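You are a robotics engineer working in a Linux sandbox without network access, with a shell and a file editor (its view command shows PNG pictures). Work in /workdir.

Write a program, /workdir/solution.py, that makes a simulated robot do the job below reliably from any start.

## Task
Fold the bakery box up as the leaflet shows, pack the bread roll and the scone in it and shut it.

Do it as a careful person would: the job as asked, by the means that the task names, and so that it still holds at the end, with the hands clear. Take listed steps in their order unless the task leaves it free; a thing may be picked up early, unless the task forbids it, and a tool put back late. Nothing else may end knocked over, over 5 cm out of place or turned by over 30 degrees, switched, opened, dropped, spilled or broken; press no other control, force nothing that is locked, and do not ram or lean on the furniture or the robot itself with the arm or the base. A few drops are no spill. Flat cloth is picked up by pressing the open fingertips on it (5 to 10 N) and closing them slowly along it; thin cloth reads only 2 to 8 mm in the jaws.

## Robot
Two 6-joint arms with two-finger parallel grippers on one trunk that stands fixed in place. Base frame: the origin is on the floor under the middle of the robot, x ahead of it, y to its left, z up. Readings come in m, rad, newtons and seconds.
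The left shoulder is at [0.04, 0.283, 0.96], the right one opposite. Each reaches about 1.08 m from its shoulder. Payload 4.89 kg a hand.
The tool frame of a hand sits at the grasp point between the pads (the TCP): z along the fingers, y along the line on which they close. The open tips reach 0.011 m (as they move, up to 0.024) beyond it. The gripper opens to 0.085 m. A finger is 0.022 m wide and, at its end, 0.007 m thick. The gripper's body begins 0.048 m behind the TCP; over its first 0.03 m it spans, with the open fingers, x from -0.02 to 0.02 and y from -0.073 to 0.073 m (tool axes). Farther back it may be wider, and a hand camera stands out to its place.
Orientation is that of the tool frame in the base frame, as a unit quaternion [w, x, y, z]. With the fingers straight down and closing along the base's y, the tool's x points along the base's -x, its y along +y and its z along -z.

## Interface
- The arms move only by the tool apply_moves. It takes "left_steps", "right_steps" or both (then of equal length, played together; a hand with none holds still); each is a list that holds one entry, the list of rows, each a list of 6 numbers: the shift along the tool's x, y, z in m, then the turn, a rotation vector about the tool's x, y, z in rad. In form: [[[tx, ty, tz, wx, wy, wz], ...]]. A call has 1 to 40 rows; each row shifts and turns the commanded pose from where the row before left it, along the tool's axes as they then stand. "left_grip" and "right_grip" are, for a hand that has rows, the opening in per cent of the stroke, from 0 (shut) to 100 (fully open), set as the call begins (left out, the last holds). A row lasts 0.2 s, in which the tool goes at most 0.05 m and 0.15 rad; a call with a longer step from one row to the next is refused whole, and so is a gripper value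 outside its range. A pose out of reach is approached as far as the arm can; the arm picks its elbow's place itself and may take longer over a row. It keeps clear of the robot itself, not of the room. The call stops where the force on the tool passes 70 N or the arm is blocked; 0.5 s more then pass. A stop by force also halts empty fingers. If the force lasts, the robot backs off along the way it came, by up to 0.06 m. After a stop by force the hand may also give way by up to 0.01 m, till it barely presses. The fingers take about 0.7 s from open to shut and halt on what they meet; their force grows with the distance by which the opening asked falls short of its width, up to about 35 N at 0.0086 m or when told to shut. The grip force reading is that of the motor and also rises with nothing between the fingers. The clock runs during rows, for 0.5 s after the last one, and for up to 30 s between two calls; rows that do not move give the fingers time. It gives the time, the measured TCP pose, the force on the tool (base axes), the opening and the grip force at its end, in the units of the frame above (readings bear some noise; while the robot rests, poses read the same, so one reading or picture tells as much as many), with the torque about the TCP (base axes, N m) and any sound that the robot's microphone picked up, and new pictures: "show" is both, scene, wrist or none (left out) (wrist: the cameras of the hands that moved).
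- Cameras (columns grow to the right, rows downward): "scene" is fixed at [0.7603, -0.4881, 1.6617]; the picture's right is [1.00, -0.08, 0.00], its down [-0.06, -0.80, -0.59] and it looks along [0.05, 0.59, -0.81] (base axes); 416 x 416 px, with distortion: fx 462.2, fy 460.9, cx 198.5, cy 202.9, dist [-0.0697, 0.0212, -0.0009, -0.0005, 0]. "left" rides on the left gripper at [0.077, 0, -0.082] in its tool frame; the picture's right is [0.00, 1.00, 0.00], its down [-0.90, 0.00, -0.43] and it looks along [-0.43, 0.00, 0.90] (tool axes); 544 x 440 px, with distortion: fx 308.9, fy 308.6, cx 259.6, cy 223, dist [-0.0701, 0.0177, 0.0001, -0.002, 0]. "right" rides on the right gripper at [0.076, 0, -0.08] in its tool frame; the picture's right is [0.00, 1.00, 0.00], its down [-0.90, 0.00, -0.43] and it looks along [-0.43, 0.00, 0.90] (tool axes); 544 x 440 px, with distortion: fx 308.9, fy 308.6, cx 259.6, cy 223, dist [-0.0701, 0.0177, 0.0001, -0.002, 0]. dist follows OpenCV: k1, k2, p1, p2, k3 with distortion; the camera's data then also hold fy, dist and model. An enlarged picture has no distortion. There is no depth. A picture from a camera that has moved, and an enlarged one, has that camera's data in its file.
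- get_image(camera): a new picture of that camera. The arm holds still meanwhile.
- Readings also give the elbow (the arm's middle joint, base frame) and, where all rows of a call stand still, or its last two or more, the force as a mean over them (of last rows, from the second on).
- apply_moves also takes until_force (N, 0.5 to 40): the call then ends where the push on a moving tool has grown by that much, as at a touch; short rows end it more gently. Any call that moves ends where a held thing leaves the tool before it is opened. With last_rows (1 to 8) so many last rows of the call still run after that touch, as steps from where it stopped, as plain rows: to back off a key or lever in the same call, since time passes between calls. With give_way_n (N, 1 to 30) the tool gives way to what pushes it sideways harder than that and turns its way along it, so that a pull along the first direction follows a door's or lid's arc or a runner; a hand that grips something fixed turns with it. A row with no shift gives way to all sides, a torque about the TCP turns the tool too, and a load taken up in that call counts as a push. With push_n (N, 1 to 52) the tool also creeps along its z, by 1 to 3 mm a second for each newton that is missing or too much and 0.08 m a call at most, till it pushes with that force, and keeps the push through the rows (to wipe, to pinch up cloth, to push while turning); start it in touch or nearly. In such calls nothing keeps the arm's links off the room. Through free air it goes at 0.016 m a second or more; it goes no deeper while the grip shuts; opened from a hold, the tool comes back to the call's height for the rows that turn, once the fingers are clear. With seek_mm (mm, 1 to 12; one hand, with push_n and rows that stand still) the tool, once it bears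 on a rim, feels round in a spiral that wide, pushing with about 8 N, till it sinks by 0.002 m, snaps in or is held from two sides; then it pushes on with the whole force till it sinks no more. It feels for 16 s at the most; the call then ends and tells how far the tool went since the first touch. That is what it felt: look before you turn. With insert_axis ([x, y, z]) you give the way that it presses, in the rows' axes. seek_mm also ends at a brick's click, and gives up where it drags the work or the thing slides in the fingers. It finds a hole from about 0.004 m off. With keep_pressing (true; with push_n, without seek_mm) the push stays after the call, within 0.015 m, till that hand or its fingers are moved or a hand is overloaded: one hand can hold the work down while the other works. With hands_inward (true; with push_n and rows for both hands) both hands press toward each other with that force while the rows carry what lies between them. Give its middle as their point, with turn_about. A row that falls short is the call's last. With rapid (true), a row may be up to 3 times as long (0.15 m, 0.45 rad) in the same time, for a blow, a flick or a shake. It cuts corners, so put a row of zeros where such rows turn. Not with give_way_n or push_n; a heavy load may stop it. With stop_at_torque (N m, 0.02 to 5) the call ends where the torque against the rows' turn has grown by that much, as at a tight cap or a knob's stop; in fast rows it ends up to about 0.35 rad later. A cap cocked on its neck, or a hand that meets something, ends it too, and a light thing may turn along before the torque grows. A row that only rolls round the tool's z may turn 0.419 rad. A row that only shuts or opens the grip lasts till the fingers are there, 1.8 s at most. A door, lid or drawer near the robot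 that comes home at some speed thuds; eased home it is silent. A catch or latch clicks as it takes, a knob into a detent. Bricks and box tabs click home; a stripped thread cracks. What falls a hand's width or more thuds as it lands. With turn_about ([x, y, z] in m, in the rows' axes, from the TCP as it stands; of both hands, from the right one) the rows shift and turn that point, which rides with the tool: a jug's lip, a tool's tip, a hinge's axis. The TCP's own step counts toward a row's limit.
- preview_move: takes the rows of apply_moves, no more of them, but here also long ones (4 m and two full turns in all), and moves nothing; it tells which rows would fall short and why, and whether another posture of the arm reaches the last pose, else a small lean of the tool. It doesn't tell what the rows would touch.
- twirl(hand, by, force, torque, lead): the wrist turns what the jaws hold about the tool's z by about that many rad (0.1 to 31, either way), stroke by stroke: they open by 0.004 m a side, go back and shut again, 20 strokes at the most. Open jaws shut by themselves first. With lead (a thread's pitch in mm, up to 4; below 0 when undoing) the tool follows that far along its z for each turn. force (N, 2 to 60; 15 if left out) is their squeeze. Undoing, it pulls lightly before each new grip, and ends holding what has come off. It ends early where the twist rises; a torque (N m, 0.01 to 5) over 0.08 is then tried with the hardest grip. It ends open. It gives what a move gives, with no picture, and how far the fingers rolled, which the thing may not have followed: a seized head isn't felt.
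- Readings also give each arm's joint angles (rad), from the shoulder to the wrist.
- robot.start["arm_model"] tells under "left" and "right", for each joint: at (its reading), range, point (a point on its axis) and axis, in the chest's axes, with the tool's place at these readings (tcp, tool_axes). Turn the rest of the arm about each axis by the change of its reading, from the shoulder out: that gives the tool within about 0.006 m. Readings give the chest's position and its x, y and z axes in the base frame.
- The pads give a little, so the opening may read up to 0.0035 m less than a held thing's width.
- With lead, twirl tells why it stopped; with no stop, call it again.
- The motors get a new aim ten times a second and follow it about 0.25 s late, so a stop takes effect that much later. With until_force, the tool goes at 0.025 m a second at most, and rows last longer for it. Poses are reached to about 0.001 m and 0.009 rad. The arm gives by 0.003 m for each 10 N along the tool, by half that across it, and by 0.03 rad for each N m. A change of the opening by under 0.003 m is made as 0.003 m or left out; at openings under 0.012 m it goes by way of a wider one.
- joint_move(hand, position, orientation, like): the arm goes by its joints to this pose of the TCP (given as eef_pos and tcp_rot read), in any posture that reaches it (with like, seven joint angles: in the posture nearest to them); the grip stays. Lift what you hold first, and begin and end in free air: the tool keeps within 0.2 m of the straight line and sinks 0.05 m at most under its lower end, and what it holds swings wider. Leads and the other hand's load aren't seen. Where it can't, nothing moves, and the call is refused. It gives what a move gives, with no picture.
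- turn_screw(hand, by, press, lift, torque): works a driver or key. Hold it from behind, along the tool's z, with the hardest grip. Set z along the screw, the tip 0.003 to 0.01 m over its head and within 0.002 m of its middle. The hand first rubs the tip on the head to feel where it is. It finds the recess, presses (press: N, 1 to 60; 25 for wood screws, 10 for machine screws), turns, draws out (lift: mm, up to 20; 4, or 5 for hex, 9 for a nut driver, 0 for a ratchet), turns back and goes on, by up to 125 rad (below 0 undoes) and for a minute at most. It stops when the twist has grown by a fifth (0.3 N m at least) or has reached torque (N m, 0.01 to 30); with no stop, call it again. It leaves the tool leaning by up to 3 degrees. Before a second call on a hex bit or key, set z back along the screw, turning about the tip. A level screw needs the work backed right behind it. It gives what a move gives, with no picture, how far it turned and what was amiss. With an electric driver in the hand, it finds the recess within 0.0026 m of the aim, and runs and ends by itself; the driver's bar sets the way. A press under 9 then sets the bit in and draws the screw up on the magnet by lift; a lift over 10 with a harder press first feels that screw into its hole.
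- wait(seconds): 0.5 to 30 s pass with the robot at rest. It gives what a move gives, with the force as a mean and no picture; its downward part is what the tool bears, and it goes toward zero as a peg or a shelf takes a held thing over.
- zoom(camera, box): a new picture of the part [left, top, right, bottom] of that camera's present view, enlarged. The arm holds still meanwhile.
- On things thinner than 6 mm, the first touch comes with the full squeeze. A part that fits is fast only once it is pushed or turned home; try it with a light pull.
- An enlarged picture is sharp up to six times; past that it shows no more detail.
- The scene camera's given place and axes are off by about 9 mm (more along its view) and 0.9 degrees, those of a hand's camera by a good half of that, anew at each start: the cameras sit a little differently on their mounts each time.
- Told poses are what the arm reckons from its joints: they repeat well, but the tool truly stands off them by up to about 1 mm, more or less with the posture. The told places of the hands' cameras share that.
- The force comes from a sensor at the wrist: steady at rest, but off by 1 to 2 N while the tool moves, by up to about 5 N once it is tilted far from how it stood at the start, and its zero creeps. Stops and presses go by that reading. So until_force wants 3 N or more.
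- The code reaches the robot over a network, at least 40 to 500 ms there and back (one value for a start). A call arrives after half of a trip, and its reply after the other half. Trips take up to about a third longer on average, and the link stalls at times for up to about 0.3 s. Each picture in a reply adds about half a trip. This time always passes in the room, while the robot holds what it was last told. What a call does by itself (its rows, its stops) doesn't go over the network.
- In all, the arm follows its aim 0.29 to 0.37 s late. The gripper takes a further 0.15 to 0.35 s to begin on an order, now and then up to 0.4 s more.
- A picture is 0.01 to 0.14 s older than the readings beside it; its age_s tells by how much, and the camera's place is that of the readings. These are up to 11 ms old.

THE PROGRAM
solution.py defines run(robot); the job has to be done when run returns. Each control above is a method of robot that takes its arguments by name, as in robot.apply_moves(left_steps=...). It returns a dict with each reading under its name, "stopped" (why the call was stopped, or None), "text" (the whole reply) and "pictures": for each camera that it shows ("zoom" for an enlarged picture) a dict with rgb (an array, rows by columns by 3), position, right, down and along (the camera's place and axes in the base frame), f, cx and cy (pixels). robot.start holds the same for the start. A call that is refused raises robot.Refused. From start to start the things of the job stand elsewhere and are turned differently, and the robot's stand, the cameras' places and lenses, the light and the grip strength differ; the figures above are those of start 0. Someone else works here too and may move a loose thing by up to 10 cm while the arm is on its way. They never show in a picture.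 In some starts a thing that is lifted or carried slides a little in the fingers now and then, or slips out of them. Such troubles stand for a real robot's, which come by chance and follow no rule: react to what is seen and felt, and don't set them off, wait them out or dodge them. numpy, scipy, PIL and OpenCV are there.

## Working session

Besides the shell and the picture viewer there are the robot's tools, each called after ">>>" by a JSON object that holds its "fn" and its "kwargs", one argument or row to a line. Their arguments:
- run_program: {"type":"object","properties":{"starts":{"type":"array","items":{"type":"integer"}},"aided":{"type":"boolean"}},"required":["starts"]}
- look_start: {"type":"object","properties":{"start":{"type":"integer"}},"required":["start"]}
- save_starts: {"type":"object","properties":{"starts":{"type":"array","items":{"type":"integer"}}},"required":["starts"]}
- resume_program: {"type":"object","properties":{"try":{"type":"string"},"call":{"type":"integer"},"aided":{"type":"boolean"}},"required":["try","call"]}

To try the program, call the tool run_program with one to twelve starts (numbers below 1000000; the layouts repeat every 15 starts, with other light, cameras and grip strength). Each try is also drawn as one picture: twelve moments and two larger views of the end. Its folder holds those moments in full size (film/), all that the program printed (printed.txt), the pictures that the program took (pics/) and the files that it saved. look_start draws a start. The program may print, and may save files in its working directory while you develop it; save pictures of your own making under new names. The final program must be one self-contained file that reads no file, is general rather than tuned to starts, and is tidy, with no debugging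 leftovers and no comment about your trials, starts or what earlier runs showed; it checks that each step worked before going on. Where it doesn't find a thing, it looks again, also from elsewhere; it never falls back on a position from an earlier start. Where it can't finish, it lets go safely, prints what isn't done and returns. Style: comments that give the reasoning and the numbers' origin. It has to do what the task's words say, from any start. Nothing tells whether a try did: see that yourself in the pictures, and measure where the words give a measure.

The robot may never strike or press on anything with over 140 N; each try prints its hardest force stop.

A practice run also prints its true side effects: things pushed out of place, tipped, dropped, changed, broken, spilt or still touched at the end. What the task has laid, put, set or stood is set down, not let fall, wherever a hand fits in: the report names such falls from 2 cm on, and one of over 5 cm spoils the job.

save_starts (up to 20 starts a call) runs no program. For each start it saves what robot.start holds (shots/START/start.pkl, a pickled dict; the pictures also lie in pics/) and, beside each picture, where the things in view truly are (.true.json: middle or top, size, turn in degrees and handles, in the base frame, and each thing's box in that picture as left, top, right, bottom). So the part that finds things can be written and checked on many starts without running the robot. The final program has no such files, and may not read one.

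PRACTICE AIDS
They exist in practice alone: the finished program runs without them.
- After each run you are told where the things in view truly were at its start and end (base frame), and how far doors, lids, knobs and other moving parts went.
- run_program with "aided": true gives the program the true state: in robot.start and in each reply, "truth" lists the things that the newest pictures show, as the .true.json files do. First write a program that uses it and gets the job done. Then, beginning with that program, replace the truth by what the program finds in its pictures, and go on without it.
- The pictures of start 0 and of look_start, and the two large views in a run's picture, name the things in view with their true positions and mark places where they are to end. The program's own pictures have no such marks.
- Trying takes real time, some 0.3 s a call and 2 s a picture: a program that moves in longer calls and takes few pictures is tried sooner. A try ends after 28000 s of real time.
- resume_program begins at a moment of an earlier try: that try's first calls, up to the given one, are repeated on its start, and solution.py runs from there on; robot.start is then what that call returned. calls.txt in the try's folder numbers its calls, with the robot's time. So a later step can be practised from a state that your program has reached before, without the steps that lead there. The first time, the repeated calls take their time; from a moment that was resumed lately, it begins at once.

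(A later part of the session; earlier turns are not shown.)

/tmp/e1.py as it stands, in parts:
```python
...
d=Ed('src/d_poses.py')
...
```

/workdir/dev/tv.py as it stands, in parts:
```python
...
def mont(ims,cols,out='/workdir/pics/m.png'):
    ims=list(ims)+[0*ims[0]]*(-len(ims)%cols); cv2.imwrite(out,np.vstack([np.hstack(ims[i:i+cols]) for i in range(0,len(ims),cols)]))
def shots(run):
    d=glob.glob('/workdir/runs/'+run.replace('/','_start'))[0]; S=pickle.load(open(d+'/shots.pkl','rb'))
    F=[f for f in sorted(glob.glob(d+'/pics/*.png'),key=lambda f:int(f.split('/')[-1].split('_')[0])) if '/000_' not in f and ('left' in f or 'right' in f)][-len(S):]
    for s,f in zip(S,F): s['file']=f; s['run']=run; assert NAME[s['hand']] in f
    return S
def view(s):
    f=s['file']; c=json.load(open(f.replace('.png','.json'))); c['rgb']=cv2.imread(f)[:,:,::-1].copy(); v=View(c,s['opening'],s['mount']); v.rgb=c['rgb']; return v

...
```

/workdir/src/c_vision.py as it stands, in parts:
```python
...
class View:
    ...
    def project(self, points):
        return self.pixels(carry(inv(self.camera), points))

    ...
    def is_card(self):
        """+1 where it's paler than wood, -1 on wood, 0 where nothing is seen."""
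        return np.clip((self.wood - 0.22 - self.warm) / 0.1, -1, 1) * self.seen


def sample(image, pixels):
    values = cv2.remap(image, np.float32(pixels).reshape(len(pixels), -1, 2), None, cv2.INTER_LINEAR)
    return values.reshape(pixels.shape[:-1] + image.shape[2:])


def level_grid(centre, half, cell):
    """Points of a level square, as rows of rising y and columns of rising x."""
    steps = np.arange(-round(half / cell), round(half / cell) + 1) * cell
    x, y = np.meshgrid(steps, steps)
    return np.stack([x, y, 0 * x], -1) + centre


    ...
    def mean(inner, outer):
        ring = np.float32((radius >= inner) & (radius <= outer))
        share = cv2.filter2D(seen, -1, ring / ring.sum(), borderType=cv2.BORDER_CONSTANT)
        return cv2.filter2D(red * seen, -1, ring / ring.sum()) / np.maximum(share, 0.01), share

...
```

```bash
cd /workdir && python3 tools/tr.py 050/121 240 315 all
```

```text
240 PIC look:42>picture:32 |     
  # locate True q0.91 err (0.4 2.1 0.6 y0.3) lt96/89 li94/90 rt93/88 ri85/91
===== 9 pack one pastry
241  pick:502>look:40 R[365 185 132] F2,-2,0 |  (-0.4 -2.1 y-0.3)   
242  pick:502>look:41 |     
243 PIC look:42>picture:32 |     
  # pastries reach 140 seen ['360 148', '337 242'] true ['356 151 27', '334 244 27']
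244  pack:575>pick:512 R[361 148 126] w78.5/0.0 |     
245  pack:575>pick:512 R[360 148 92] |     
246 PIC pick:513>picture:32 |     
  # pastries reach 14 seen ['360 148'] true ['356 151 27', '334 244 27']
247  pick:517>feel_down:243 R[360 147 52] |     
248  pick:517>feel_down:245 R[361 147 10] |     STOP touch
249  pick:517>feel_down:247 |     
250  pack:575>pick:521 R[360 148 22] |     
251  pack:575>pick:524 R[360 147 17] w60.3/0.1 |   788 -330 768; 881 -305 768;  
252  pick:525>nip:531 R[360 147 15] w54.9/0.2 |   788 -332 768; 881 -305 768;  
253 wait pick:525>nip:534 |     
254 wait pick:525>nip:534 |     
255 wait pick:525>nip:534 |     
256 wait pick:525>nip:534 |     
257  pick:525>nip:531 R[360 147 15] w51.2/1.2 |     
258 wait pick:525>nip:534 |     
259 wait pick:525>nip:534 |     
260 wait pick:525>nip:534 |     
261 wait pick:525>nip:534 |     
262  pack:577>bring_over:552 R[360 147 35] |   788 -332 789; 881 -305 768;  
263  pack:577>bring_over:552 R[189 20 36] |   656 -164 789; 881 -305 768;  
264  pack:577>bring_over:552 R[189 20 85] |   656 -165 838; 881 -305 768;  
265  pack:577>bring_over:552 R[-28 15 85] |   646 53 838; 881 -305 768;  
266  pack:578>set_down:559 R[-28 15 13] | lid-16 (-1.4 -2.1 y-0.3) 646 53 766; 881 -305 768;  
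267  pack:578>set_down:560 R[-28 15 15] w60.1/0.0 |   646 53 760; 881 -305 768;  
268  attempt:748>pack:582 R[-28 15 92] |     
269  look_at_box:47>look:40 R[-29 15 201] |     
270  look_at_box:47>look:40 R[-1 45 232] w85.3/0.0 |     
271  look_at_box:47>look:41 |     
272 PIC look:42>picture:32 |     
  # locate True q0.94 err (0.3 2.6 0.6 y-0.1) lt97/89 li94/90 rt93/88 ri85/91
  # pastries reach 80 seen ['-24 16'] true ['-28 17 19', '334 246 27']
===== 10 pack the other pastry
273  pick:502>look:40 R[295 234 133] |  (-0.3 -2.6 y0.1)   
274  pick:502>look:41 |     
275 PIC look:42>picture:32 |     
  # pastries reach 140 seen ['338 244'] true ['-28 17 19', '334 246 27']
276  pack:575>pick:512 R[338 245 125] w78.0/0.1 |     
277  pack:575>pick:512 R[338 245 92] |     
278 PIC pick:513>picture:32 |     
  # pastries reach 14 seen ['336 246'] true ['-28 17 19', '334 246 27']
279  pick:517>feel_down:243 R[338 245 51] |     
280  pick:517>feel_down:245 R[338 244 10] F1,0,2 |     STOP touch
281  pick:517>feel_down:247 |     
282  pack:575>pick:521 R[338 244 22] |     
283  pack:575>pick:524 R[338 244 17] w60.1/0.1 |     
284  pick:525>nip:531 R[338 244 16] w54.1/0.3 |   646 53 760; 881 -307 768;  
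285 wait pick:525>nip:534 |     
286 wait pick:525>nip:534 |     
287 wait pick:525>nip:534 |     
288 wait pick:525>nip:534 |     
289  pick:525>nip:531 R[338 245 14] w51.2/0.4 |   646 53 760; 882 -309 768;  
290 wait pick:525>nip:534 |     
291 wait pick:525>nip:534 |     
292 wait pick:525>nip:534 |     
293 wait pick:525>nip:534 |     
294  pick:526>nip:531 R[338 245 15] w48.9/1.4 |     
295 wait pick:526>nip:534 |     
296 wait pick:526>nip:534 |     
297 wait pick:526>nip:534 |     
298 wait pick:526>nip:534 |     
299  pack:577>bring_over:552 R[339 244 26] |   646 53 760; 882 -309 779;  STOP let go
300  attempt:748>pack:582 R[338 244 89] |   646 53 760; 882 -309 842;  
301  look_at_box:47>look:40 R[338 244 198] |   646 53 760; 882 -309 951;  
302  look_at_box:47>look:40 R[-0 43 231] w85.3/0.0 |   646 53 760; 996 -334 758; !!thud 
303  look_at_box:47>look:41 |     
304 PIC look:42>picture:32 |     
  # locate True q0.93 err (0.4 2.2 0.6 y0.0) lt98/89 li95/90 rbe86/89 rt93/88 ri84/91
  # pastries reach 80 seen ['-24 16'] true ['-28 17 19', '365 360 17']
===== 10 pack the other pastry
305  pick:502>look:40 R[294 237 129] | lid-15 (10.7 4.6 y2.0) 651 41 760; 996 -334 758;  
306  pick:502>look:40 R[294 237 124] |     
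307  pick:502>look:41 |     
308 PIC look:42>picture:32 |     
  # pastries reach 140 seen [] true ['-16 22 19', '365 360 17']
309  attempt:748>pack:582 |     
310  look_at_box:47>look:40 R[294 237 209] |     
311  look_at_box:47>look:40 R[-1 43 232] |     
312  look_at_box:47>look:41 |     
313 PIC look:42>picture:32 |     
  # locate True q0.93 err (0.6 2.0 0.6 y-0.1) lt99/89 li95/90 rbe86/89 rt92/88 ri83/91
  # pastries reach 80 seen ['-23 15'] true ['-27 16 19', '366 342 17']
===== 10 pack the other pastry
314  search_pastries:104>look:40 R[336 110 341] |  (-0.6 -2.0 y0.1)   
315  search_pastries:104>look:41 |     
```

```bash
cd /workdir && python3 tools/tr.py 050/126 285 331 all
```

```text
285  look_at_box:47>look:41 |     
286 PIC look:42>picture:32 |     
  # locate True q0.85 err (-0.1 -3.9 0.3 y-0.1) F95/89 B87/90 ri83/88
  # pastries reach 80 seen ['-22 18'] true ['-25 19 20', '352 164 28']
===== 10 pack the other pastry
287  pick:502>look:40 R[348 210 133] |  (0.1 3.9 y0.1)   
288  pick:502>look:41 |     
289 PIC look:42>picture:32 |     
  # pastries reach 140 seen ['351 161'] true ['-25 19 20', '352 164 28']
290  pack:575>pick:512 R[351 161 126] w77.9/0.1 |     
291  pack:575>pick:512 R[351 162 92] |     
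292 PIC pick:513>picture:32 |     
  # pastries reach 14 seen ['351 163'] true ['-25 19 20', '352 164 28']
293  pick:517>feel_down:243 R[351 162 52] |     
294  pick:517>feel_down:245 R[351 161 9] |     STOP touch
295  pick:517>feel_down:247 |     
296  pack:575>pick:521 R[351 161 22] |     
297  pack:575>pick:524 R[351 161 17] w60.1/0.1 |     
298  pick:525>nip:531 R[351 161 15] w54.0/0.1 |     
299 wait pick:525>nip:534 |     
300 wait pick:525>nip:534 |     
301 wait pick:525>nip:534 |     
302 wait pick:525>nip:534 |     
303  pick:525>nip:531 R[351 161 15] w51.2/0.1 |     
304 wait pick:525>nip:534 |     
305 wait pick:525>nip:534 |     
306 wait pick:525>nip:534 |     
307 wait pick:525>nip:534 |     
308  pick:526>nip:531 R[351 161 14] w48.1/1.1 |     
309 wait pick:526>nip:534 |     
310 wait pick:526>nip:534 |     
311 wait pick:526>nip:534 |     
312 wait pick:526>nip:534 |     
313  pack:577>bring_over:552 R[351 161 36] |   651 29 760; 788 -351 790;  
314  pack:577>bring_over:552 R[190 19 35] |   651 29 760; 649 -186 789;  
315  pack:577>bring_over:552 R[190 19 84] |   651 29 760; 649 -186 838;  
316  pack:577>bring_over:552 R[88 4 84] |   651 29 760; 636 -84 831;  STOP let go
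317  attempt:748>pack:582 R[89 4 89] |   651 29 760; 636 -84 836;  
318  look_at_box:47>look:40 R[89 4 199] |   651 29 760; 636 -84 946;  
319  look_at_box:47>look:40 R[0 42 232] w84.8/0.0 |  (-4.7 -8.2 y-7.9) 647 38 760; 599 18 767; !!thud 
320  look_at_box:47>look:41 |     
321 PIC look:42>picture:32 |     
  # locate True q0.90 err (-0.2 0.8 0.3 y0.3) rt86/91 ri81/88
  # pastries reach 80 seen ['-31 16'] true ['-32 19 20', '-5 -26 27']
===== 10 pack the other pastry
322  pick:502>look:40 R[84 68 214] |  (0.2 -0.8 y-0.3)   
323  pick:502>look:40 R[84 68 210] |     
324  pick:502>look:41 |     
325 PIC look:42>picture:32 |     
  # pastries reach 140 seen ['-28 18'] true ['-32 19 20', '-5 -26 27']
326  attempt:748>pack:582 |     
327  look_at_box:47>look:40 R[0 43 232] |     
328  look_at_box:47>look:41 |     
329 PIC look:42>picture:32 |     
  # locate True q0.89 err (-0.5 1.1 0.3 y0.2) rt84/91 ri79/88
  # pastries reach 80 seen ['-31 15'] true ['-32 18 20', '-5 -26 27']
===== 10 pack the other pastry
330  search_pastries:104>look:40 R[306 187 340] |  (0.5 -1.1 y-0.2)   
331  search_pastries:104>look:41 |     
```

```bash
cd /workdir && grep -E '^(299|300|301) ' runs/050_start121/trace.txt | cut -c1-400; grep -E '^(315|316|317|318) ' runs/050_start126/trace.txt | cut -c1-400; grep -h "left the tool" runs/050_start*/trace.txt | grep -E "bring_over|set_down|nip" | cut -c1-100; ls runs/050_start121 | head -20; grep -E '^(298|299|300) ' runs/050_start121/calls.txt | cut -c1-300
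```

```text
299 678  attempt:748>pack:577>bring_over:552 R[339 244 26] F[-0.2 -0.4 -0.7] w48.9/1.4 | B90 F89 lid-16 ~F ~lbe ~B ~lid 646 53 760; 882 -309 779; STOP stopped in row 3 (right hand): the held thing left the tool; the commanded pose is now the measured one
300 680  <genexpr>:770>attempt:748>pack:582 R[338 244 89] F[0.2 -0.1 -0.3] w48.9/1.3 | B90 F89 lid-16 ~F ~rfe ~B ~lid 646 53 760; 882 -309 842;
301 681  check:137>look_at_box:47>look:40 R[338 244 198] F[-0.3 -0.2 -1.1] w48.9/1.7 | B90 F89 lid-16 ~F ~ri ~rfe ~B ~ro 646 53 760; 882 -309 951;
315 774  attempt:748>pack:577>bring_over:552 R[190 19 84] F[0.2 -0.2 -1.0] w48.1/1.0 | B90 F89 lid-16 ~lfe ~lo ~li ~lbe 651 29 760; 649 -186 838;
316 776  attempt:748>pack:577>bring_over:552 R[88 4 84] F[0.8 -0.1 -0.5] w48.1/0.3 | B90 F89 lid-16 ~lfe ~lo ~lbe 651 29 760; 636 -84 831; STOP stopped in row 6 (right hand): the held thing left the tool; the commanded pose is now the measured one
317 777  <genexpr>:770>attempt:748>pack:582 R[89 4 89] F[0.0 -0.5 -1.2] w48.1/1.1 | B90 F89 lid-16 ~lfe ~lo ~lbe 651 29 760; 636 -84 836;
318 779  check:137>look_at_box:47>look:40 R[89 4 199] F[0.2 0.0 -0.7] w48.1/1.3 | B90 F89 lid-16 ~lfe ~lo ~li ~lbe 651 29 760; 636 -84 946;
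299 678  attempt:748>pack:577>bring_over:552 R[339 244 26] F[-0.2 -0.4 -0.7] w48.9/1.4 | B90 F89 lid
316 776  attempt:748>pack:577>bring_over:552 R[88 4 84] F[0.8 -0.1 -0.5] w48.1/0.3 | B90 F89 lid-16 
260 650  pack:575>pick:525>nip:531 R[294 213 14] F[-0.8 -0.5 1.6] w52.1/1.4 | B90 F89 lid-15 ~F ~lfe
271 713  pack:575>pick:525>nip:531 R[259 176 14] F[-0.2 -0.8 1.0] w52.0/1.1 | B89 F89 lid-16 ri87 ~l
308 788  pack:575>pick:526>nip:531 R[346 217 13] F[0.4 -0.8 0.7] w48.0/0.5 | B89 F89 lid-16 ri87 ~F 
287 686  pack:575>pick:525>nip:531 R[418 218 16] F[0.9 0.5 0.2] w48.0/13.1 | B89 F89 lid-17 ~B ~F ~r
292 693  pack:575>pick:525>nip:531 R[418 218 17] F[1.1 0.8 0.2] w51.6/2.3 | B89 F89 lid-17 ~B ~F ~ri
261 667  pack:575>pick:526>nip:531 R[298 181 14] F[-0.5 0.6 -0.1] w50.4/0.1 | B90 F89 lid-17 ~li ~lf
calls.txt
film
film.png
pics
printed.txt
shots.pkl
solution.py
states.pkl
trace.txt
298 677.1 s wait
299 678.3 s apply_moves
300 680.0 s apply_moves
```

```bash
cd /workdir && for s in 121 123 124 125 126 128 129 132 133; do echo "== $s"; grep -E "nip:53|bring_over|set_down" runs/050_start$s/trace.txt | python3 -c "
import sys,re
o=''
for l in sys.stdin:
    m=re.search(r'w([\d.]+)/([\d.]+)',l); t=re.search(r'(nip:531|nip:534|bring_over|set_down)',l)[1]
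    if m and t!='nip:534': o+=(' |' if t=='nip:531' else ' ')+t[0]+m[1]+'/'+m[2]+('*' if 'STOP' in l else '')
    if 'set_down:560' in l: o+='\n'
print(o)"; done
```

```text
== 121
 |n54.9/0.2 |n51.2/1.2 b51.2/0.4 b51.2/0.9 b51.2/1.4 b51.2/1.9 s51.2/1.6 s60.1/0.0
 |n54.1/0.3 |n51.2/0.4 |n48.9/1.4 b48.9/1.4*
== 123
 |n54.5/0.9 |n51.5/2.4 b51.2/1.9 b51.2/2.3 b51.2/2.5 b51.2/2.1 s51.2/1.8* s60.0/0.1
 |n54.0/0.1 |n51.2/0.1 |n47.5/1.4 b47.5/1.3 b47.5/0.7 b47.5/1.3 b47.5/1.0 s47.5/1.0 s60.5/0.0

== 124
 |n54.5/0.1 |n51.6/1.0 |n47.3/1.5 b46.7/2.2 b46.7/1.4 b46.7/1.3 b46.7/1.6 s47.3/2.2* s60.0/0.1
 |n54.5/0.0 |n51.6/0.6 |n47.3/1.6 b47.3/1.5 b47.3/2.2 b47.3/1.9 s47.3/1.8* s60.0/0.1
 |n54.5/0.8 |n51.3/3.1 b51.3/2.5 b51.3/2.5 b51.3/2.1 b51.3/2.2 s50.8/2.6 s59.7/0.0

== 125
 |n54.0/0.2 |n51.2/0.3 |n47.6/1.4 b47.6/1.2 b47.6/1.0 b47.6/1.0 b47.6/1.2 s47.6/1.0 s60.4/0.1
 |n54.8/0.5 |n52.0/2.4 b52.0/2.7 b52.0/1.4 b52.0/2.5 b52.0/2.3 s52.0/2.2* s60.4/0.1

== 126
 |n54.4/1.3 |n51.7/2.3 b51.7/2.2 b51.7/2.3 b51.7/2.2 b51.7/2.4 s51.2/2.4 s60.1/0.1
 |n54.0/0.1 |n51.2/0.1 |n48.1/1.1 b48.1/0.8 b48.1/0.6 b48.1/1.0 b48.1/0.3*
== 128
 |n54.3/0.2 |n52.1/1.4* b51.6/0.6 b51.6/0.7 b51.6/0.1 b51.6/0.9 s51.6/1.2* s60.5/0.1
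 |n54.3/0.1 |n49.7/1.2 |n47.3/2.2 b47.3/1.4 b47.3/2.0 b47.3/1.8 b47.3/1.4 s47.3/1.5* s59.9/0.1

== 129
 |n54.5/0.7 |n52.0/1.1* b52.0/1.5 b52.0/1.0 b52.0/0.5 b52.0/1.0 s52.0/0.9 s60.8/0.1
 |n54.5/0.0 |n51.6/0.7 |n48.0/0.5* b48.0/1.0 b48.0/1.0 b48.0/0.7 b48.0/0.9 s48.0/1.3* s60.0/0.0

== 132
 |n54.4/0.1 |n51.6/0.4 |n48.0/0.9 b48.0/1.8 b48.0/1.5 b48.0/1.4 b48.0/1.3 s48.0/1.2 s59.6/0.2
 |n48.0/13.1* |n51.6/2.3* b51.6/2.0 b51.6/2.8 b51.6/1.7 b51.6/2.6 s51.6/1.9* s60.4/0.0

== 133
 |n54.0/0.1 |n51.1/0.5 |n50.4/0.1* b47.9/1.5 b47.9/1.4 b47.9/1.2 b47.9/1.0 s47.9/1.1 s60.1/0.1
 |n54.0/0.6 |n51.5/0.8 b51.5/1.1 b51.5/0.8 b51.5/0.3 b51.5/1.0 s51.5/0.7 s60.5/0.0
```

```bash
cd /workdir && grep -E '^(28[5-9]|29[0-7]) ' runs/050_start132/trace.txt | sed -E 's/ ~[A-Za-z]+//g; s/B8[0-9] F8[0-9] lid-1[0-9]//; s/pack:575>pick//' | cut -c1-260; echo; python3 tools/tr.py 050/124 255 345 | grep -v " wait "
```

```text
285 681  attempt:748>:521 R[417 218 24] F[0.8 0.8 -0.4] w78.4/0.1 |  693 -410 768; 489 30 760;
286 684  attempt:748>:524 R[418 218 18] F[0.9 0.7 -0.3] w60.4/0.0 |  695 -409 768; 489 30 760;
287 686  :525>nip:531 R[418 218 16] F[0.9 0.5 0.2] w48.0/13.1 |  696 -409 768; 489 30 760; STOP stopped in row 6 (right hand): the held thing left the tool; the commanded pose is now the measured one
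288 687 wait :525>nip:534 | 
289 688 wait :525>nip:534 | 
290 690 wait :525>nip:534 | 
291 691 wait :525>nip:534 | 
292 693  :525>nip:531 R[418 218 17] F[1.1 0.8 0.2] w51.6/2.3 |  STOP stopped in row 6 (right hand): the held thing left the tool; the commanded pose is now the measured one
293 694 wait :525>nip:534 | 
294 695 wait :525>nip:534 | 
295 697 wait :525>nip:534 | 
296 698 wait :525>nip:534 | 
297 700  attempt:748>pack:577>bring_over:552 R[418 218 37] F[1.1 0.7 -0.1] w51.6/2.0 |  696 -409 788; 489 30 760;

  # pastries reach 140 seen ['361 258', '449 268'] true ['453 262 28', '357 255 28']
257  pack:575>pick:512 R[361 259 129] F0,-2,-1 w78.3/0.1 |     
258  pack:575>pick:512 R[362 259 98] |     
259 PIC pick:513>picture:32 |     
  # pastries reach 14 seen ['361 262'] true ['453 262 28', '357 255 28']
260  pick:517>feel_down:243 R[362 264 58] F0,-2,-1 |     
261  pick:517>feel_down:245 R[363 263 16] |     STOP touch
262  pick:517>feel_down:247 |     
263  pack:575>pick:521 R[361 259 27] |     
264  pack:575>pick:524 R[362 261 23] w60.3/0.1 |     
265  pick:525>nip:531 R[362 262 22] w54.5/0.1 |   1012 -91 768; 970 -6 768;  
270  pick:525>nip:531 R[362 262 21] w51.6/1.0 |   1012 -91 768; 970 -7 768;  
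275  pick:526>nip:531 R[362 263 21] w47.3/1.5 |   1012 -91 768; 971 -7 769;  
280  pack:577>bring_over:552 R[363 263 41] F-1,-1,-2 |   1012 -91 768; 971 -8 789;  
281  pack:577>bring_over:552 R[189 20 35] |   1012 -91 768; 688 63 787;  
282  pack:577>bring_over:552 R[190 21 84] |   1012 -91 768; 688 63 836;  
283  pack:577>bring_over:552 R[-28 15 83] |   1012 -91 768; 603 264 834;  
284  pack:578>set_down:559 R[-28 15 13] | li87 lid-18 (0.4 -2.8 y-0.7) 1012 -91 768; 601 263 764;  STOP touch
285  pack:578>set_down:560 R[-28 15 15] w60.0/0.1 |  (-1.8 -3.0 y-0.7) 1012 -91 768; 597 262 760;  
286  attempt:748>pack:582 R[-28 15 92] |     
  # locate True q0.82 err (-0.5 4.2 0.1 y0.4) F107/89 B95/90 lid-23/-18
  # pastries reach 80 seen ['-25 8'] true ['454 263 28', '-26 5 20']
===== 10 pack the other pastry
291  pick:502>look:40 R[18 23 214] |  (0.4 -4.2 y-0.4)   
  # pastries reach 140 seen ['-26 10'] true ['454 263 28', '-26 5 20']
295  pack:575>pick:512 R[17 22 214] |     
296  pack:575>pick:512 R[-27 11 211] w78.3/0.1 |     
297  pack:575>pick:512 R[-26 11 93] |     
298 PIC pick:513>picture:32 |     
  # pastries reach 14 seen ['-24 9'] true ['454 263 28', '-26 5 20']
299  pick:517>feel_down:243 R[-26 11 52] |     
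300  pick:517>feel_down:245 R[-26 11 17] |  (-1.5 1.9 y1.6) 1012 -91 768; 600 264 760;  STOP touch
301  pick:517>feel_down:247 |     
302  pack:575>pick:521 R[-26 10 29] |     
303  pack:575>pick:524 R[-26 10 24] w60.3/0.0 |     
304  pick:525>nip:531 R[-26 10 23] w54.5/0.0 |     
309  pick:525>nip:531 R[-26 10 22] w51.6/0.6 |     
314  pick:526>nip:531 R[-26 10 22] w47.3/1.6 |     
319  pack:577>bring_over:552 R[-26 10 69] |   1012 -91 768; 601 264 808;  
320  pack:577>bring_over:552 R[-26 10 84] |   1012 -91 768; 601 264 822;  
321  pack:577>bring_over:552 R[-28 15 84] |   1012 -91 768; 604 268 822;  
322  pack:578>set_down:559 R[-28 15 20] |   1012 -91 768; 604 268 763;  STOP touch
323  pack:578>set_down:560 R[-28 15 23] w60.0/0.1 |   1012 -91 768; 604 267 760;  
324  attempt:748>pack:582 R[-28 14 92] |     
  # locate True q0.79 err (-0.3 4.2 0.1 y-0.1) F106/89 B96/90 lid-24/-18 lt96/92
  # pastries reach 80 seen ['-26 11'] true ['462 245 28', '-26 8 20']
===== 10 pack the other pastry
329  pick:502>look:40 R[474 180 132] |  (0.3 -4.2 y0.1)   
  # pastries reach 140 seen ['467 250'] true ['462 245 28', '-26 8 20']
332  pack:575>pick:512 R[468 250 128] F0,-2,-1 w78.0/0.1 |     
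333  pack:575>pick:512 R[467 250 97] |     
334 PIC pick:513>picture:32 |     
  # pastries reach 14 seen ['466 244'] true ['462 245 28', '-26 8 20']
335  pick:517>feel_down:243 R[468 254 57] |     
336  pick:517>feel_down:245 R[468 254 16] |     STOP touch
337  pick:517>feel_down:247 |     
338  pack:575>pick:521 R[467 251 27] F-1,-2,0 |     
339  pack:575>pick:524 R[467 254 22] w60.0/0.0 |   1013 -93 768; 604 267 760;  
340  pick:525>nip:531 R[467 254 22] F0,-2,1 w54.5/0.8 |   1014 -94 768; 604 267 760;  
345  pick:525>nip:531 R[467 255 21] F0,-2,1 w51.3/3.1 |     
```

```bash
cd /workdir && ls runs/050_start121/pics | tail -32 | grep png | tr '\n' ' '; echo; ls runs/050_start126/pics | grep png | tr '\n' ' '; echo; cat tools/mont.py; cat dev/tv.py; grep -n "PIC" runs/050_start121/trace.txt | awk -F: '{print $2}' | awk '{print $1}' | tr '\n' ' '; echo; grep -n "PIC" runs/050_start126/trace.txt | awk -F: '{print $2}' | awk '{print $1}' | tr '\n' ' '
```

```text
397_right.png 401_left.png 405_right.png 410_right.png 414_right.png 418_left.png 422_right.png 426_left.png 430_right.png 435_right.png 439_right.png 443_left.png 447_right.png 451_left.png 455_right.png 460_right.png 
000_left.png 000_right.png 000_scene.png 005_left.png 010_right.png 015_right.png 019_right.png 039_right.png 045_left.png 049_left.png 053_left.png 059_right.png 063_right.png 067_right.png 081_right.png 094_right.png 127_right.png 148_left.png 177_right.png 206_left.png 258_left.png 288_right.png 300_right.png 303_right.png 306_right.png 334_right.png 337_right.png 340_right.png 370_right.png 374_right.png 378_right.png 382_right.png 386_left.png 390_right.png 394_left.png 398_right.png 404_right.png 407_right.png 411_left.png 415_right.png 420_left.png 424_right.png 429_right.png 432_right.png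 437_left.png 441_right.png 445_left.png 449_right.png 454_right.png 458_right.png 462_left.png 466_right.png 470_left.png 474_right.png 479_right.png 
import sys
from PIL import Image, ImageDraw
out=sys.argv[1]; cols=int(sys.argv[2]); fs=sys.argv[3:]
ims=[Image.open(f).convert('RGB') for f in fs]
w=max(i.size[0] for i in ims); h=max(i.size[1] for i in ims)
W=Image.new('RGB',(w*cols,h*((len(ims)+cols-1)//cols)))
d=ImageDraw.Draw(W)
for i,im in enumerate(ims):
    W.paste(im,(w*(i%cols),h*(i//cols))); d.text((w*(i%cols)+3,h*(i//cols)+3),fs[i].split('/')[-1],fill=(255,0,0))
W.save(out)
import sys,glob,json,time,pickle
exec(''.join(open('/workdir/src/'+f).read() for f in ('a_geometry.py','b_robot.py','c_vision.py')))
np.set_printoptions(precision=2,suppress=True,linewidth=200)
def load(f,opening=85):
    c=json.load(open(f.replace('.png','.json'))); c['rgb']=cv2.imread(f)[:,:,::-1].copy(); v=View(c,opening,np.eye(4)); v.rgb=c['rgb']; return v
def truth(s):
    for f in glob.glob(f'/workdir/shots/{s%15}/pics/*.true.json'):
        for t in json.load(open(f))['things']:
            if t['name']=='bakery box': return flat_pose(t['centre'][0]*1000,t['centre'][1]*1000,740,t['yaw'])
def overlay(v,box,angles,k=1):
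    im=v.rgb[:,:,::-1].copy(); im[v.seen<1]=im[v.seen<1]//2+np.uint8([60,0,0]); im=cv2.resize(im,None,fx=k,fy=k)
    i,p,n,_=contour(v,box,angles)
    for q in p: cv2.circle(im,tuple(np.int32(((q+0.5)*k-0.5)*8)),6,(0,0,255),-1,cv2.LINE_AA,3)
    return im
def mont(ims,cols,out='/workdir/pics/m.png'):
    ims=list(ims)+[0*ims[0]]*(-len(ims)%cols); cv2.imwrite(out,np.vstack([np.hstack(ims[i:i+cols]) for i in range(0,len(ims),cols)]))
def shots(run):
    d=glob.glob('/workdir/runs/'+run.replace('/','_start'))[0]; S=pickle.load(open(d+'/shots.pkl','rb'))
    F=[f for f in sorted(glob.glob(d+'/pics/*.png'),key=lambda f:int(f.split('/')[-1].split('_')[0])) if '/000_' not in f and ('left' in f or 'right' in f)][-len(S):]
    for s,f in zip(S,F): s['file']=f; s['run']=run; assert NAME[s['hand']] in f
    return S
def view(s):
    f=s['file']; c=json.load(open(f.replace('.png','.json'))); c['rgb']=cv2.imread(f)[:,:,::-1].copy(); v=View(c,s['opening'],s['mount']); v.rgb=c['rgb']; return v

def short(k): return {'front':'F','back':'B'}.get(k,k) if isinstance(k,str) else 'lr'[k[1]>0]+{'front ear':'fe','back ear':'be','outer':'o','top':'t','inner':'i','wing':'w'}[k[0]]
def fp(T): return '(%.1f %.1f y%.1f)'%(*T[:2,3],yaw_of(T))
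4 8 12 16 30 34 37 40 44 47 50 62 89 106 131 156 202 230 240 243 246 272 275 278 304 308 313 316 320 324 328 332 337 340 344 348 352 356 361 364 368 372 376 380 385 388 392 396 400 404 409 
4 8 12 15 30 34 37 40 44 47 50 61 72 99 116 142 168 215 243 254 257 260 286 289 292 321 325 329 332 336 340 344 348 353 356 360 364 368 372 377 380 384 388 392 396 401 404 408 412 416 420 425 
```

```bash
cd /workdir && cat > /tmp/t8.py <<'E'
exec(open('/workdir/dev/tv.py').read())
ims=[]
for a in sys.argv[1:]:
    r,n=a.split(':'); s=[s for s in shots(r) if s['n']==int(n)][0]; v=view(s); im=v.rgb[:,:,::-1].copy()
    for k,p in s['pastries'].items(): cv2.circle(im,tuple(np.int32(v.project(p))),3,(255,0,0),1)
    cv2.putText(im,a,(3,14),0,0.5,(0,0,255)); ims.append(im)
mont(ims,2)
E
python3 /tmp/t8.py 050/121:278 050/121:316 050/126:321 050/126:325
```

```text
(no output)
```

View /workdir/pics/m.png

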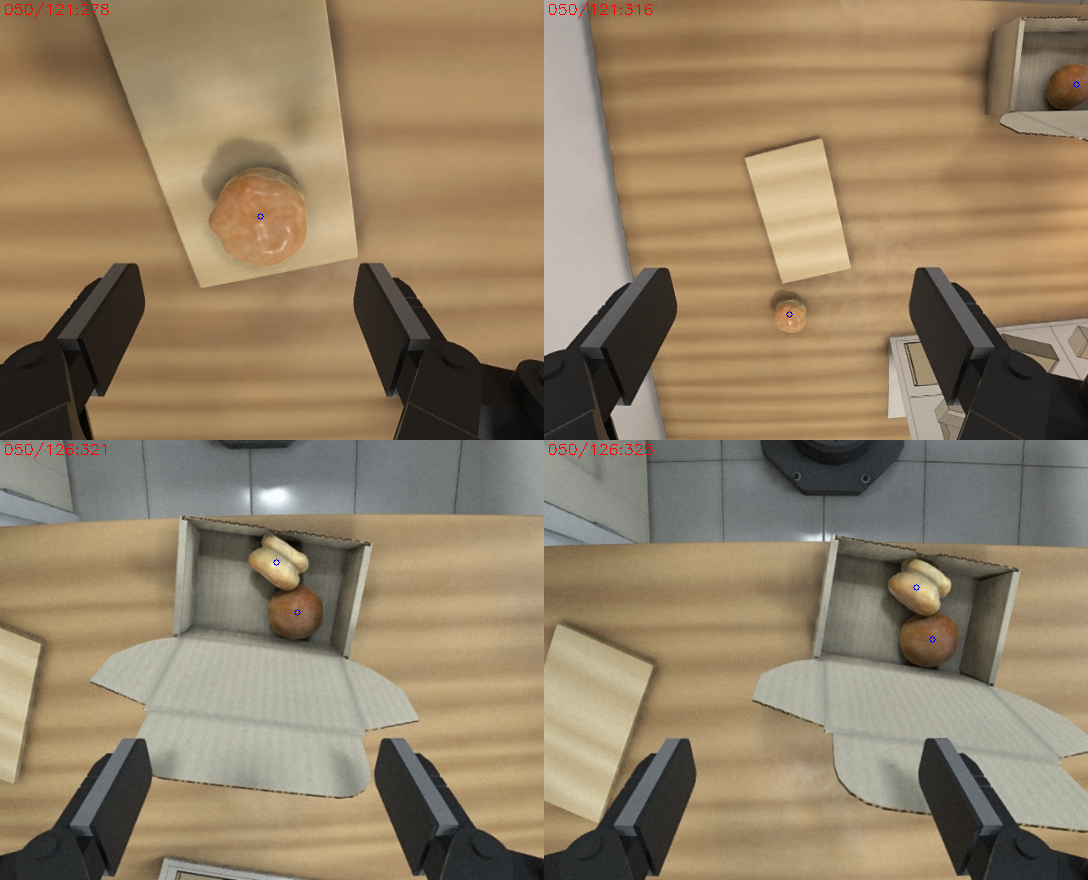

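```bash
cd /workdir && cat > /tmp/t9.py <<'E'
exec(open('/workdir/dev/tv.py').read())
runs=['050/%d'%k for k in (121,123,124,125,126,128,129,130,132,133)]+['043/%d'%k for k in (104,109,110,112,114,116)]
for r in runs:
    S=[s for s in shots(r) if 'search_pastries' in s['stack']]
    s=S[0] if r!='050/121' else S[1]
    v=view(s); wood=(v.is_card()<-0.5)&(v.light>3.5)
    B=lambda a:cv2.GaussianBlur(a,(0,0),2)
    L,R,W=B(v.light),B(v.red),B(v.warm)
    for it in range(3):
        A=np.c_[np.ones(wood.sum()),W[wood]]; c=np.linalg.lstsq(A,R[wood],rcond=None)[0]; res=R-c[0]-c[1]*W
        wood&=np.abs(res)<3*res[wood].std()
    o='%s wood L%.2f R%.2f±%.3f W%.2f±%.2f slope %.2f res±%.3f |'%(r,L[wood].mean(),R[wood].mean(),R[wood].std(),W[wood].mean(),W[wood].std(),c[1],res[wood].std())
    for k,p in s['pastries'].items():
        px=v.project(level_grid(p+10*Z,14,2))
        if sample(v.seen,px).mean()>0.9: o+=' %s dL%.2f dR%.2f dW%.2f res%.3f'%(k[:5],sample(L,px).mean()-L[wood].mean(),sample(R,px).mean()-R[wood].mean(),sample(W,px).mean()-W[wood].mean(),sample(res,px).mean())
    print(o)
E
python3 /tmp/t9.py
```

```text
050/121 wood L4.89 R0.22±0.027 W0.56±0.05 slope 0.45 res±0.011 | scone dL0.06 dR0.08 dW0.13 res0.025
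050/123 wood L4.70 R0.23±0.026 W0.62±0.05 slope 0.51 res±0.009 | bread dL-0.15 dR0.16 dW0.26 res0.024 scone dL0.02 dR0.07 dW0.11 res0.012
050/124 wood L5.01 R0.21±0.026 W0.60±0.05 slope 0.49 res±0.009 | bread dL-0.03 dR0.11 dW0.15 res0.039 scone dL0.09 dR0.07 dW0.12 res0.017
050/125 wood L5.07 R0.19±0.021 W0.54±0.05 slope 0.40 res±0.008 | bread dL-0.01 dR0.10 dW0.12 res0.048 scone dL0.08 dR0.08 dW0.12 res0.033
050/126 wood L4.95 R0.14±0.023 W0.43±0.05 slope 0.42 res±0.007 | bread dL-0.13 dR0.15 dW0.23 res0.053 scone dL0.01 dR0.10 dW0.16 res0.032
050/128 wood L4.83 R0.17±0.023 W0.49±0.05 slope 0.45 res±0.009 | bread dL0.00 dR0.10 dW0.11 res0.047 scone dL0.09 dR0.08 dW0.12 res0.029
050/129 wood L4.87 R0.24±0.021 W0.66±0.05 slope 0.43 res±0.007 | bread dL-0.10 dR0.14 dW0.19 res0.051 scone dL0.07 dR0.07 dW0.08 res0.035
050/130 wood L4.84 R0.16±0.026 W0.44±0.05 slope 0.48 res±0.009 | bread dL-0.04 dR0.12 dW0.17 res0.043 scone dL0.09 dR0.08 dW0.12 res0.021
050/132 wood L4.75 R0.23±0.026 W0.54±0.05 slope 0.50 res±0.009 | bread dL0.06 dR0.08 dW0.10 res0.037 scone dL0.09 dR0.08 dW0.14 res0.011
050/133 wood L5.14 R0.22±0.024 W0.54±0.06 slope 0.40 res±0.009 | bread dL-0.06 dR0.12 dW0.16 res0.052 scone dL0.07 dR0.07 dW0.10 res0.029
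043/104 wood L4.69 R0.22±0.027 W0.59±0.05 slope 0.49 res±0.009 | bread dL-0.06 dR0.13 dW0.18 res0.047 scone dL0.06 dR0.08 dW0.13 res0.023
043/109 wood L4.99 R0.28±0.028 W0.73±0.07 slope 0.39 res±0.008 | bread dL0.08 dR0.05 dW0.04 res0.033 scone dL0.12 dR0.04 dW0.03 res0.027
043/110 wood L4.95 R0.21±0.022 W0.55±0.05 slope 0.41 res±0.008 | bread dL-0.03 dR0.11 dW0.14 res0.047 scone dL0.07 dR0.08 dW0.11 res0.035
043/112 wood L5.11 R0.21±0.025 W0.57±0.06 slope 0.38 res±0.009 | bread dL-0.16 dR0.11 dW0.17 res0.044 scone dL-0.02 dR0.08 dW0.13 res0.031
043/114 wood L4.99 R0.16±0.019 W0.48±0.05 slope 0.39 res±0.006 | bread dL-0.07 dR0.12 dW0.17 res0.050 scone dL0.08 dR0.07 dW0.07 res0.038
043/116 wood L4.85 R0.21±0.026 W0.57±0.06 slope 0.43 res±0.010 | bread dL0.05 dR0.10 dW0.13 res0.045 scone dL0.12 dR0.09 dW0.16 res0.024
```

```bash
cd /workdir && python3 tools/tr.py 050/130 135 285 | cut -c1-170
```

```text
135  attempt:748>fold_ears:440 L[-78 6 72] w29.9/0.0 |  (-1.1 0.8 y0.2)   STOP let go
136  attempt:748>fold_ears:440 L[-78 5 87] R[126 -53 85] |     
  # locate True q0.87 err (0.7 -0.4 -0.1 y0.2)
===== 5 fold the left ears in
143  hold_side:350>press:302 R[79 5 87] w30.4/0.1 |  (-0.7 0.4 y-0.2)   
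144  hold_side:350>press:302 R[79 4 22] |     
145  hold_side:350>press:303 R[78 4 2] F2,-4,23 w32.3/3.8 |     
146  fold_ears:439>ear:360 L[-141 90 102] w0.0/14.1 |     
147  fold_ears:439>ear:360 L[-142 89 12] F-2,1,1 |     
148  fold_ears:439>ear:361 L[-112 70 13] F0,2,0 | B80 lbe7    
149  ear:362>swing:296 L[-57 32 21] F-2,1,0 | B74 lbe148 (-0.7 1.4 y-0.2)   
150 wait fold_ears:439>ear:363 |     
151  ear:364>swing:296 L[-103 31 22] | B72 lbe86    
152  fold_ears:439>ear:366 L[-142 18 78] |     
153  fold_ears:439>ear:360 L[-143 18 102] |     
154  fold_ears:439>ear:360 L[-109 -84 98] |     
155  fold_ears:439>ear:360 L[-108 -84 13] |     
156  fold_ears:439>ear:361 L[-108 -67 13] | lfe-4    
157  ear:362>swing:296 L[-59 -31 23] F-2,1,0 | F77 lfe157    
158 wait fold_ears:439>ear:363 |     
159  ear:364>swing:296 L[-103 -35 21] | lfe.    
160  fold_ears:439>ear:366 L[-125 -53 85] |     
161  attempt:748>fold_ears:440 R[79 4 72] w29.7/0.1 |     STOP let go
162  attempt:748>fold_ears:440 R[78 6 87] |     
  # locate True q0.85 err (1.1 -1.0 -0.1 y0.1)
===== 6 lock the left side wall
169  press:301>park:55 L[-340 24 239] |  (-1.1 1.0 y-0.1)   
170  hold_side:350>press:302 R[78 5 86] w30.4/0.1 |     
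171  hold_side:350>press:302 R[78 5 22] |     
172  hold_side:350>press:303 R[78 6 2] F2,-4,22 |     
173  fold_side:447>straighten:374 L[-61 -115 100] F-1,2,1 w0.0/16.6 |     
174  fold_side:447>straighten:374 L[-61 -115 78] F-1,2,0 |     
175  fold_side:447>straighten:375 L[-41 -84 28] |     
176  straighten:376>swing:296 L[-45 -58 44] | F92    
177 wait fold_side:447>straighten:377 | F91    
178  straighten:378>swing:296 L[-41 -85 27] F-1,2,0 | F87    
179  fold_side:447>straighten:380 L[-188 11 118] |     
180  fold_side:447>straighten:374 L[-155 94 108] F-2,0,0 |     
181  fold_side:447>straighten:374 L[-155 94 58] F-2,0,1 |     
182  fold_side:447>straighten:375 L[-45 84 28] F-3,0,1 |     
183  straighten:376>swing:296 L[-46 59 45] F-3,2,-1 | B92 (-2.1 -1.0 y0.9)   
184 wait fold_side:447>straighten:377 |     
185  straighten:378>swing:296 L[-45 84 28] F-2,0,0 | B84    
186  fold_side:447>straighten:380 L[-172 -13 98] F-2,0,0 |     
187  fold_side:451>raise_side:388 L[-203 -51 88] F-2,1,0 |     
188  fold_side:451>raise_side:388 L[-203 -51 13] |     
189  fold_side:451>raise_side:389 L[-203 -50 -28] |     
190  fold_side:451>raise_side:391 L[-188 -44 -32] F-11,0,0 |  (-1.1 -0.0 y0.9)   
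191  fold_side:451>raise_side:393 L[-152 -1 53] F-2,1,0 | B83 li7 lo39 lt8    
192  fold_side:451>raise_side:394 L[-164 -0 43] F-2,1,0 w48.4/0.1 | li6 lo45 lt7    
193  fold_side:451>raise_side:398 L[-64 -1 27] F-2,0,1 | B84 lbe. li25 lo. lt.    
194  fold_side:452>lock_side:416 L[-64 0 23] F-1,0,2 w38.1/0.2 | li36 lt94    
195  fold_side:452>lock_side:416 L[-67 0 20] w31.9/0.7 | B85 li43 lt98    
196  fold_side:452>lock_side:416 L[-70 -0 18] w25.5/0.7 | li52 lt100    
197  fold_side:452>lock_side:416 L[-73 -0 16] w18.0/1.4 | B86 li62 lt101    
198  fold_side:452>lock_side:416 L[-74 -0 16] F5,-1,3 | li65 lt99    
199  fold_side:452>lock_side:416 L[-77 -0 17] F5,-2,7 w12.8/11.1 | li. lt82    
200  fold_side:452>lock_side:417 L[-77 0 14] F3,-3,23 | lt81    
201  fold_side:452>lock_side:422 L[-80 0 10] F-2,0,16 w6.4/7.1 | B87 F88 lt.   !!click 
202  fold_side:452>lock_side:423 L[-80 0 11] w29.9/0.0 | B88    
203  fold_side:452>lock_side:424 L[-79 0 77] |     
204  fold_side:452>lock_side:433 L[-79 -0 81] |     
205  attempt:748>fold_side:453 R[79 6 71] w20.5/0.0 |     STOP let go
206  attempt:748>fold_side:453 R[78 6 87] w29.9/0.1 |     
  # locate True q0.88 err (-0.4 -0.3 -0.1 y-0.1) lbe84/89 lt92/88
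===== 7 lock the right side wall
213  hold_side:350>press:302 L[-78 6 87] w29.9/0.1 |  (0.4 0.3 y0.1)   
214  hold_side:350>press:302 L[-79 5 24] F0,0,2 |     
215  hold_side:350>press:303 L[-76 6 1] F2,-2,19 w32.8/4.3 |     
216  fold_side:451>raise_side:388 R[203 -52 88] w0.0/16.6 |     
217  fold_side:451>raise_side:388 R[203 -51 12] |     
218  fold_side:451>raise_side:389 R[203 -51 -29] F0,-2,0 |     
219  fold_side:451>raise_side:391 R[186 -44 -33] |  (-1.6 0.4 y0.1)   
220  fold_side:451>raise_side:393 R[152 -0 53] F0,-2,1 | ri7 ro38 rt8 (-2.6 0.4 y0.1)   
221  fold_side:451>raise_side:394 R[164 -0 42] F0,-2,1 w48.0/0.0 | ri6 ro44 rt7    
222  fold_side:451>raise_side:398 R[64 -0 28] F0,-1,2 | rbe. ri13 ro. rt103    
223  fold_side:452>lock_side:416 R[65 -1 23] F0,-1,2 w38.7/0.1 | ri27 rt104    
224  fold_side:452>lock_side:416 R[67 -1 20] F0,-2,2 w31.9/0.3 | ri40    
225  fold_side:452>lock_side:416 R[70 -0 18] w25.3/0.2 | ri51    
226  fold_side:452>lock_side:416 R[72 -0 18] F-4,1,2 w19.1/1.8 | ri61 rt102    
227  fold_side:452>lock_side:416 R[74 -0 18] F-8,0,6 w16.7/9.5 | ri63 rt100 (-0.6 0.4 y0.1)   
228  fold_side:452>lock_side:416 R[75 -0 18] F-9,-2,9 | ri73 rt93 (0.4 0.3 y0.1)   
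229  fold_side:452>lock_side:417 R[75 -0 18] F-5,-6,30 | ri75 rt.    
230  fold_side:452>lock_side:422 | ri78    
231  fold_side:452>lock_side:423 R[76 -0 19] w29.7/0.0 | ri. rt81    
232  fold_side:452>lock_side:424 R[78 -0 69] |     
233  lock_side:426>press:302 R[78 -1 76] w0.0/16.4 | rbe87 ri51 ro52 rt60    
234  lock_side:426>press:303 R[77 0 55] F1,-3,13 | rbe. ri57 ro50 rt61    
235  fold_side:452>lock_side:427 R[78 -0 81] | rbe87 ri52 rt60    
236  fold_side:452>lock_side:431 R[78 0 82] w29.9/0.1 |     
237  fold_side:452>lock_side:432 L[-78 6 1] F-4,0,19 R[80 1 21] F3,0,5 w61.2/4.4 | rbe98 rfe98 ri. ro48 rt113 (-7.6 0.6 y0.1)   
238  fold_side:452>lock_side:422 |     
239  fold_side:452>lock_side:423 R[81 1 23] F2,-1,3 | rbe87 rfe. ro46    
240  fold_side:452>lock_side:424 L[-78 6 1] F-2,0,4 w31.7/0.0 R[79 -0 81] w29.9/0.0 | ro51 rt64 (-6.6 0.5 y0.1)   STOP let go
241  fold_side:452>lock_side:424 L[-79 6 1] F-3,-3,22 w33.2/2.7 |     
242  lock_side:426>press:302 R[80 0 77] F2,-1,4 w9.9/19.7 | ri-15 rt87    
243  lock_side:426>press:303 R[80 0 52] F6,0,4 w12.1/19.5 | ri-14 ro26 rt125 (-11.6 0.7 y0.1)   
244  fold_side:452>lock_side:427 R[79 -0 82] F2,1,2 w6.8/19.7 | ri-15 ro49 rt84    
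245  fold_side:452>lock_side:431 R[78 -1 82] w29.9/0.0 | ri-5 rt71    
246  fold_side:452>lock_side:432 R[79 -0 15] | B90 F90 rbe93 rfe93 ri24 ro5 rt138    
247  fold_side:452>lock_side:422 R[78 0 16] F-3,0,4 w19.6/19.7 | rbe. rfe. ri16 ro-2 rt145 (-10.6 0.7 y0.1)   
248  fold_side:452>lock_side:423 L[-78 6 2] F-2,-3,23 w30.8/0.0 R[77 0 18] w29.7/0.1 | rbe87 ri20 ro. rt134 (-9.6 0.6 y0.1)   STOP let go
249  fold_side:452>lock_side:423 L[-78 6 1] F-3,-3,22 w32.8/2.6 R[79 0 15] | rbe. ri26    
250  fold_side:452>lock_side:424 R[79 -0 81] | rbe87 ri6 rt84    
251  lock_side:426>press:302 R[78 0 76] w0.0/16.5 |     
252  lock_side:426>press:303 R[78 -0 50] | ro18    
253  fold_side:452>lock_side:427 R[78 -0 81] |     
254  fold_side:452>lock_side:431 R[78 -0 81] w29.9/0.0 |     
255  fold_side:452>lock_side:432 R[80 -0 14] | ri3 ro5 rt79    
256  fold_side:452>lock_side:422 R[79 0 14] w3.5/4.8 | rbe76 rfe76 ro10 rt78    
257  fold_side:452>lock_side:423 R[79 0 15] w29.9/0.1 | ri. rt75    
258  fold_side:452>lock_side:424 L[-78 6 2] F-2,0,4 w31.2/0.1 R[79 -0 81] |     STOP let go
259  fold_side:452>lock_side:424 L[-78 6 1] F-2,-2,24 w32.8/3.7 |     
260  lock_side:426>press:302 R[78 0 75] w0.0/15.8 |     
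261  lock_side:426>press:303 R[77 1 50] |     
262  fold_side:452>lock_side:427 R[78 -0 81] |     
263  fold_side:452>lock_side:431 R[78 -1 81] w29.9/0.1 |     
264  fold_side:452>lock_side:432 R[79 0 14] |     
265  fold_side:452>lock_side:433 R[79 -0 81] |     
266  attempt:748>fold_side:453 L[-79 6 85] w29.7/0.1 |     
  # locate True q0.79 err (0.5 -5.6 -0.1 y0.4) F102/90 B86/90 lid-13/-17 lbe83/89 lt94/89 rfe88/76 rbe82/76 ro-8/10 rt-2/75 ri90/1
===== 1 draw the blank to the table's edge
273  bring_to:270>drag:229 R[0 -7 130] w56.3/0.0 |  (-0.5 5.6 y-0.4)   
274  bring_to:270>drag:229 R[-0 -7 91] |     
275  bring_to:270>drag:233 R[-0 -8 7] |     
276  bring_to:270>drag:234 R[-1 -8 1] F1,-4,14 w58.7/3.3 |     
277  bring_to:270>drag:235 R[13 -4 1] F-5,-3,11 |  (9.7 10.2 y-2.4)   
278  bring_to:270>drag:236 R[16 -4 15] w56.1/0.1 |  (10.7 10.2 y-2.4)   STOP let go
279  bring_to:270>drag:236 L[-330 37 239] |     
280  look_at_box:47>look:40 R[1 -8 200] |  (-5.0 6.5 y-0.3)   
  # locate True q0.79 err (1.2 -4.7 -0.1 y0.3) F101/90 B87/90 lbe81/89 lt96/89 rfe86/76 ro-8/10 rt-3/75 ri90/1
===== 7 lock the right side wall
284  press:301>park:55 R[340 15 238] |  (-1.2 4.7 y-0.3)   
285  hold_side:350>press:302 L[-79 5 86] w29.7/0.1 |     
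```

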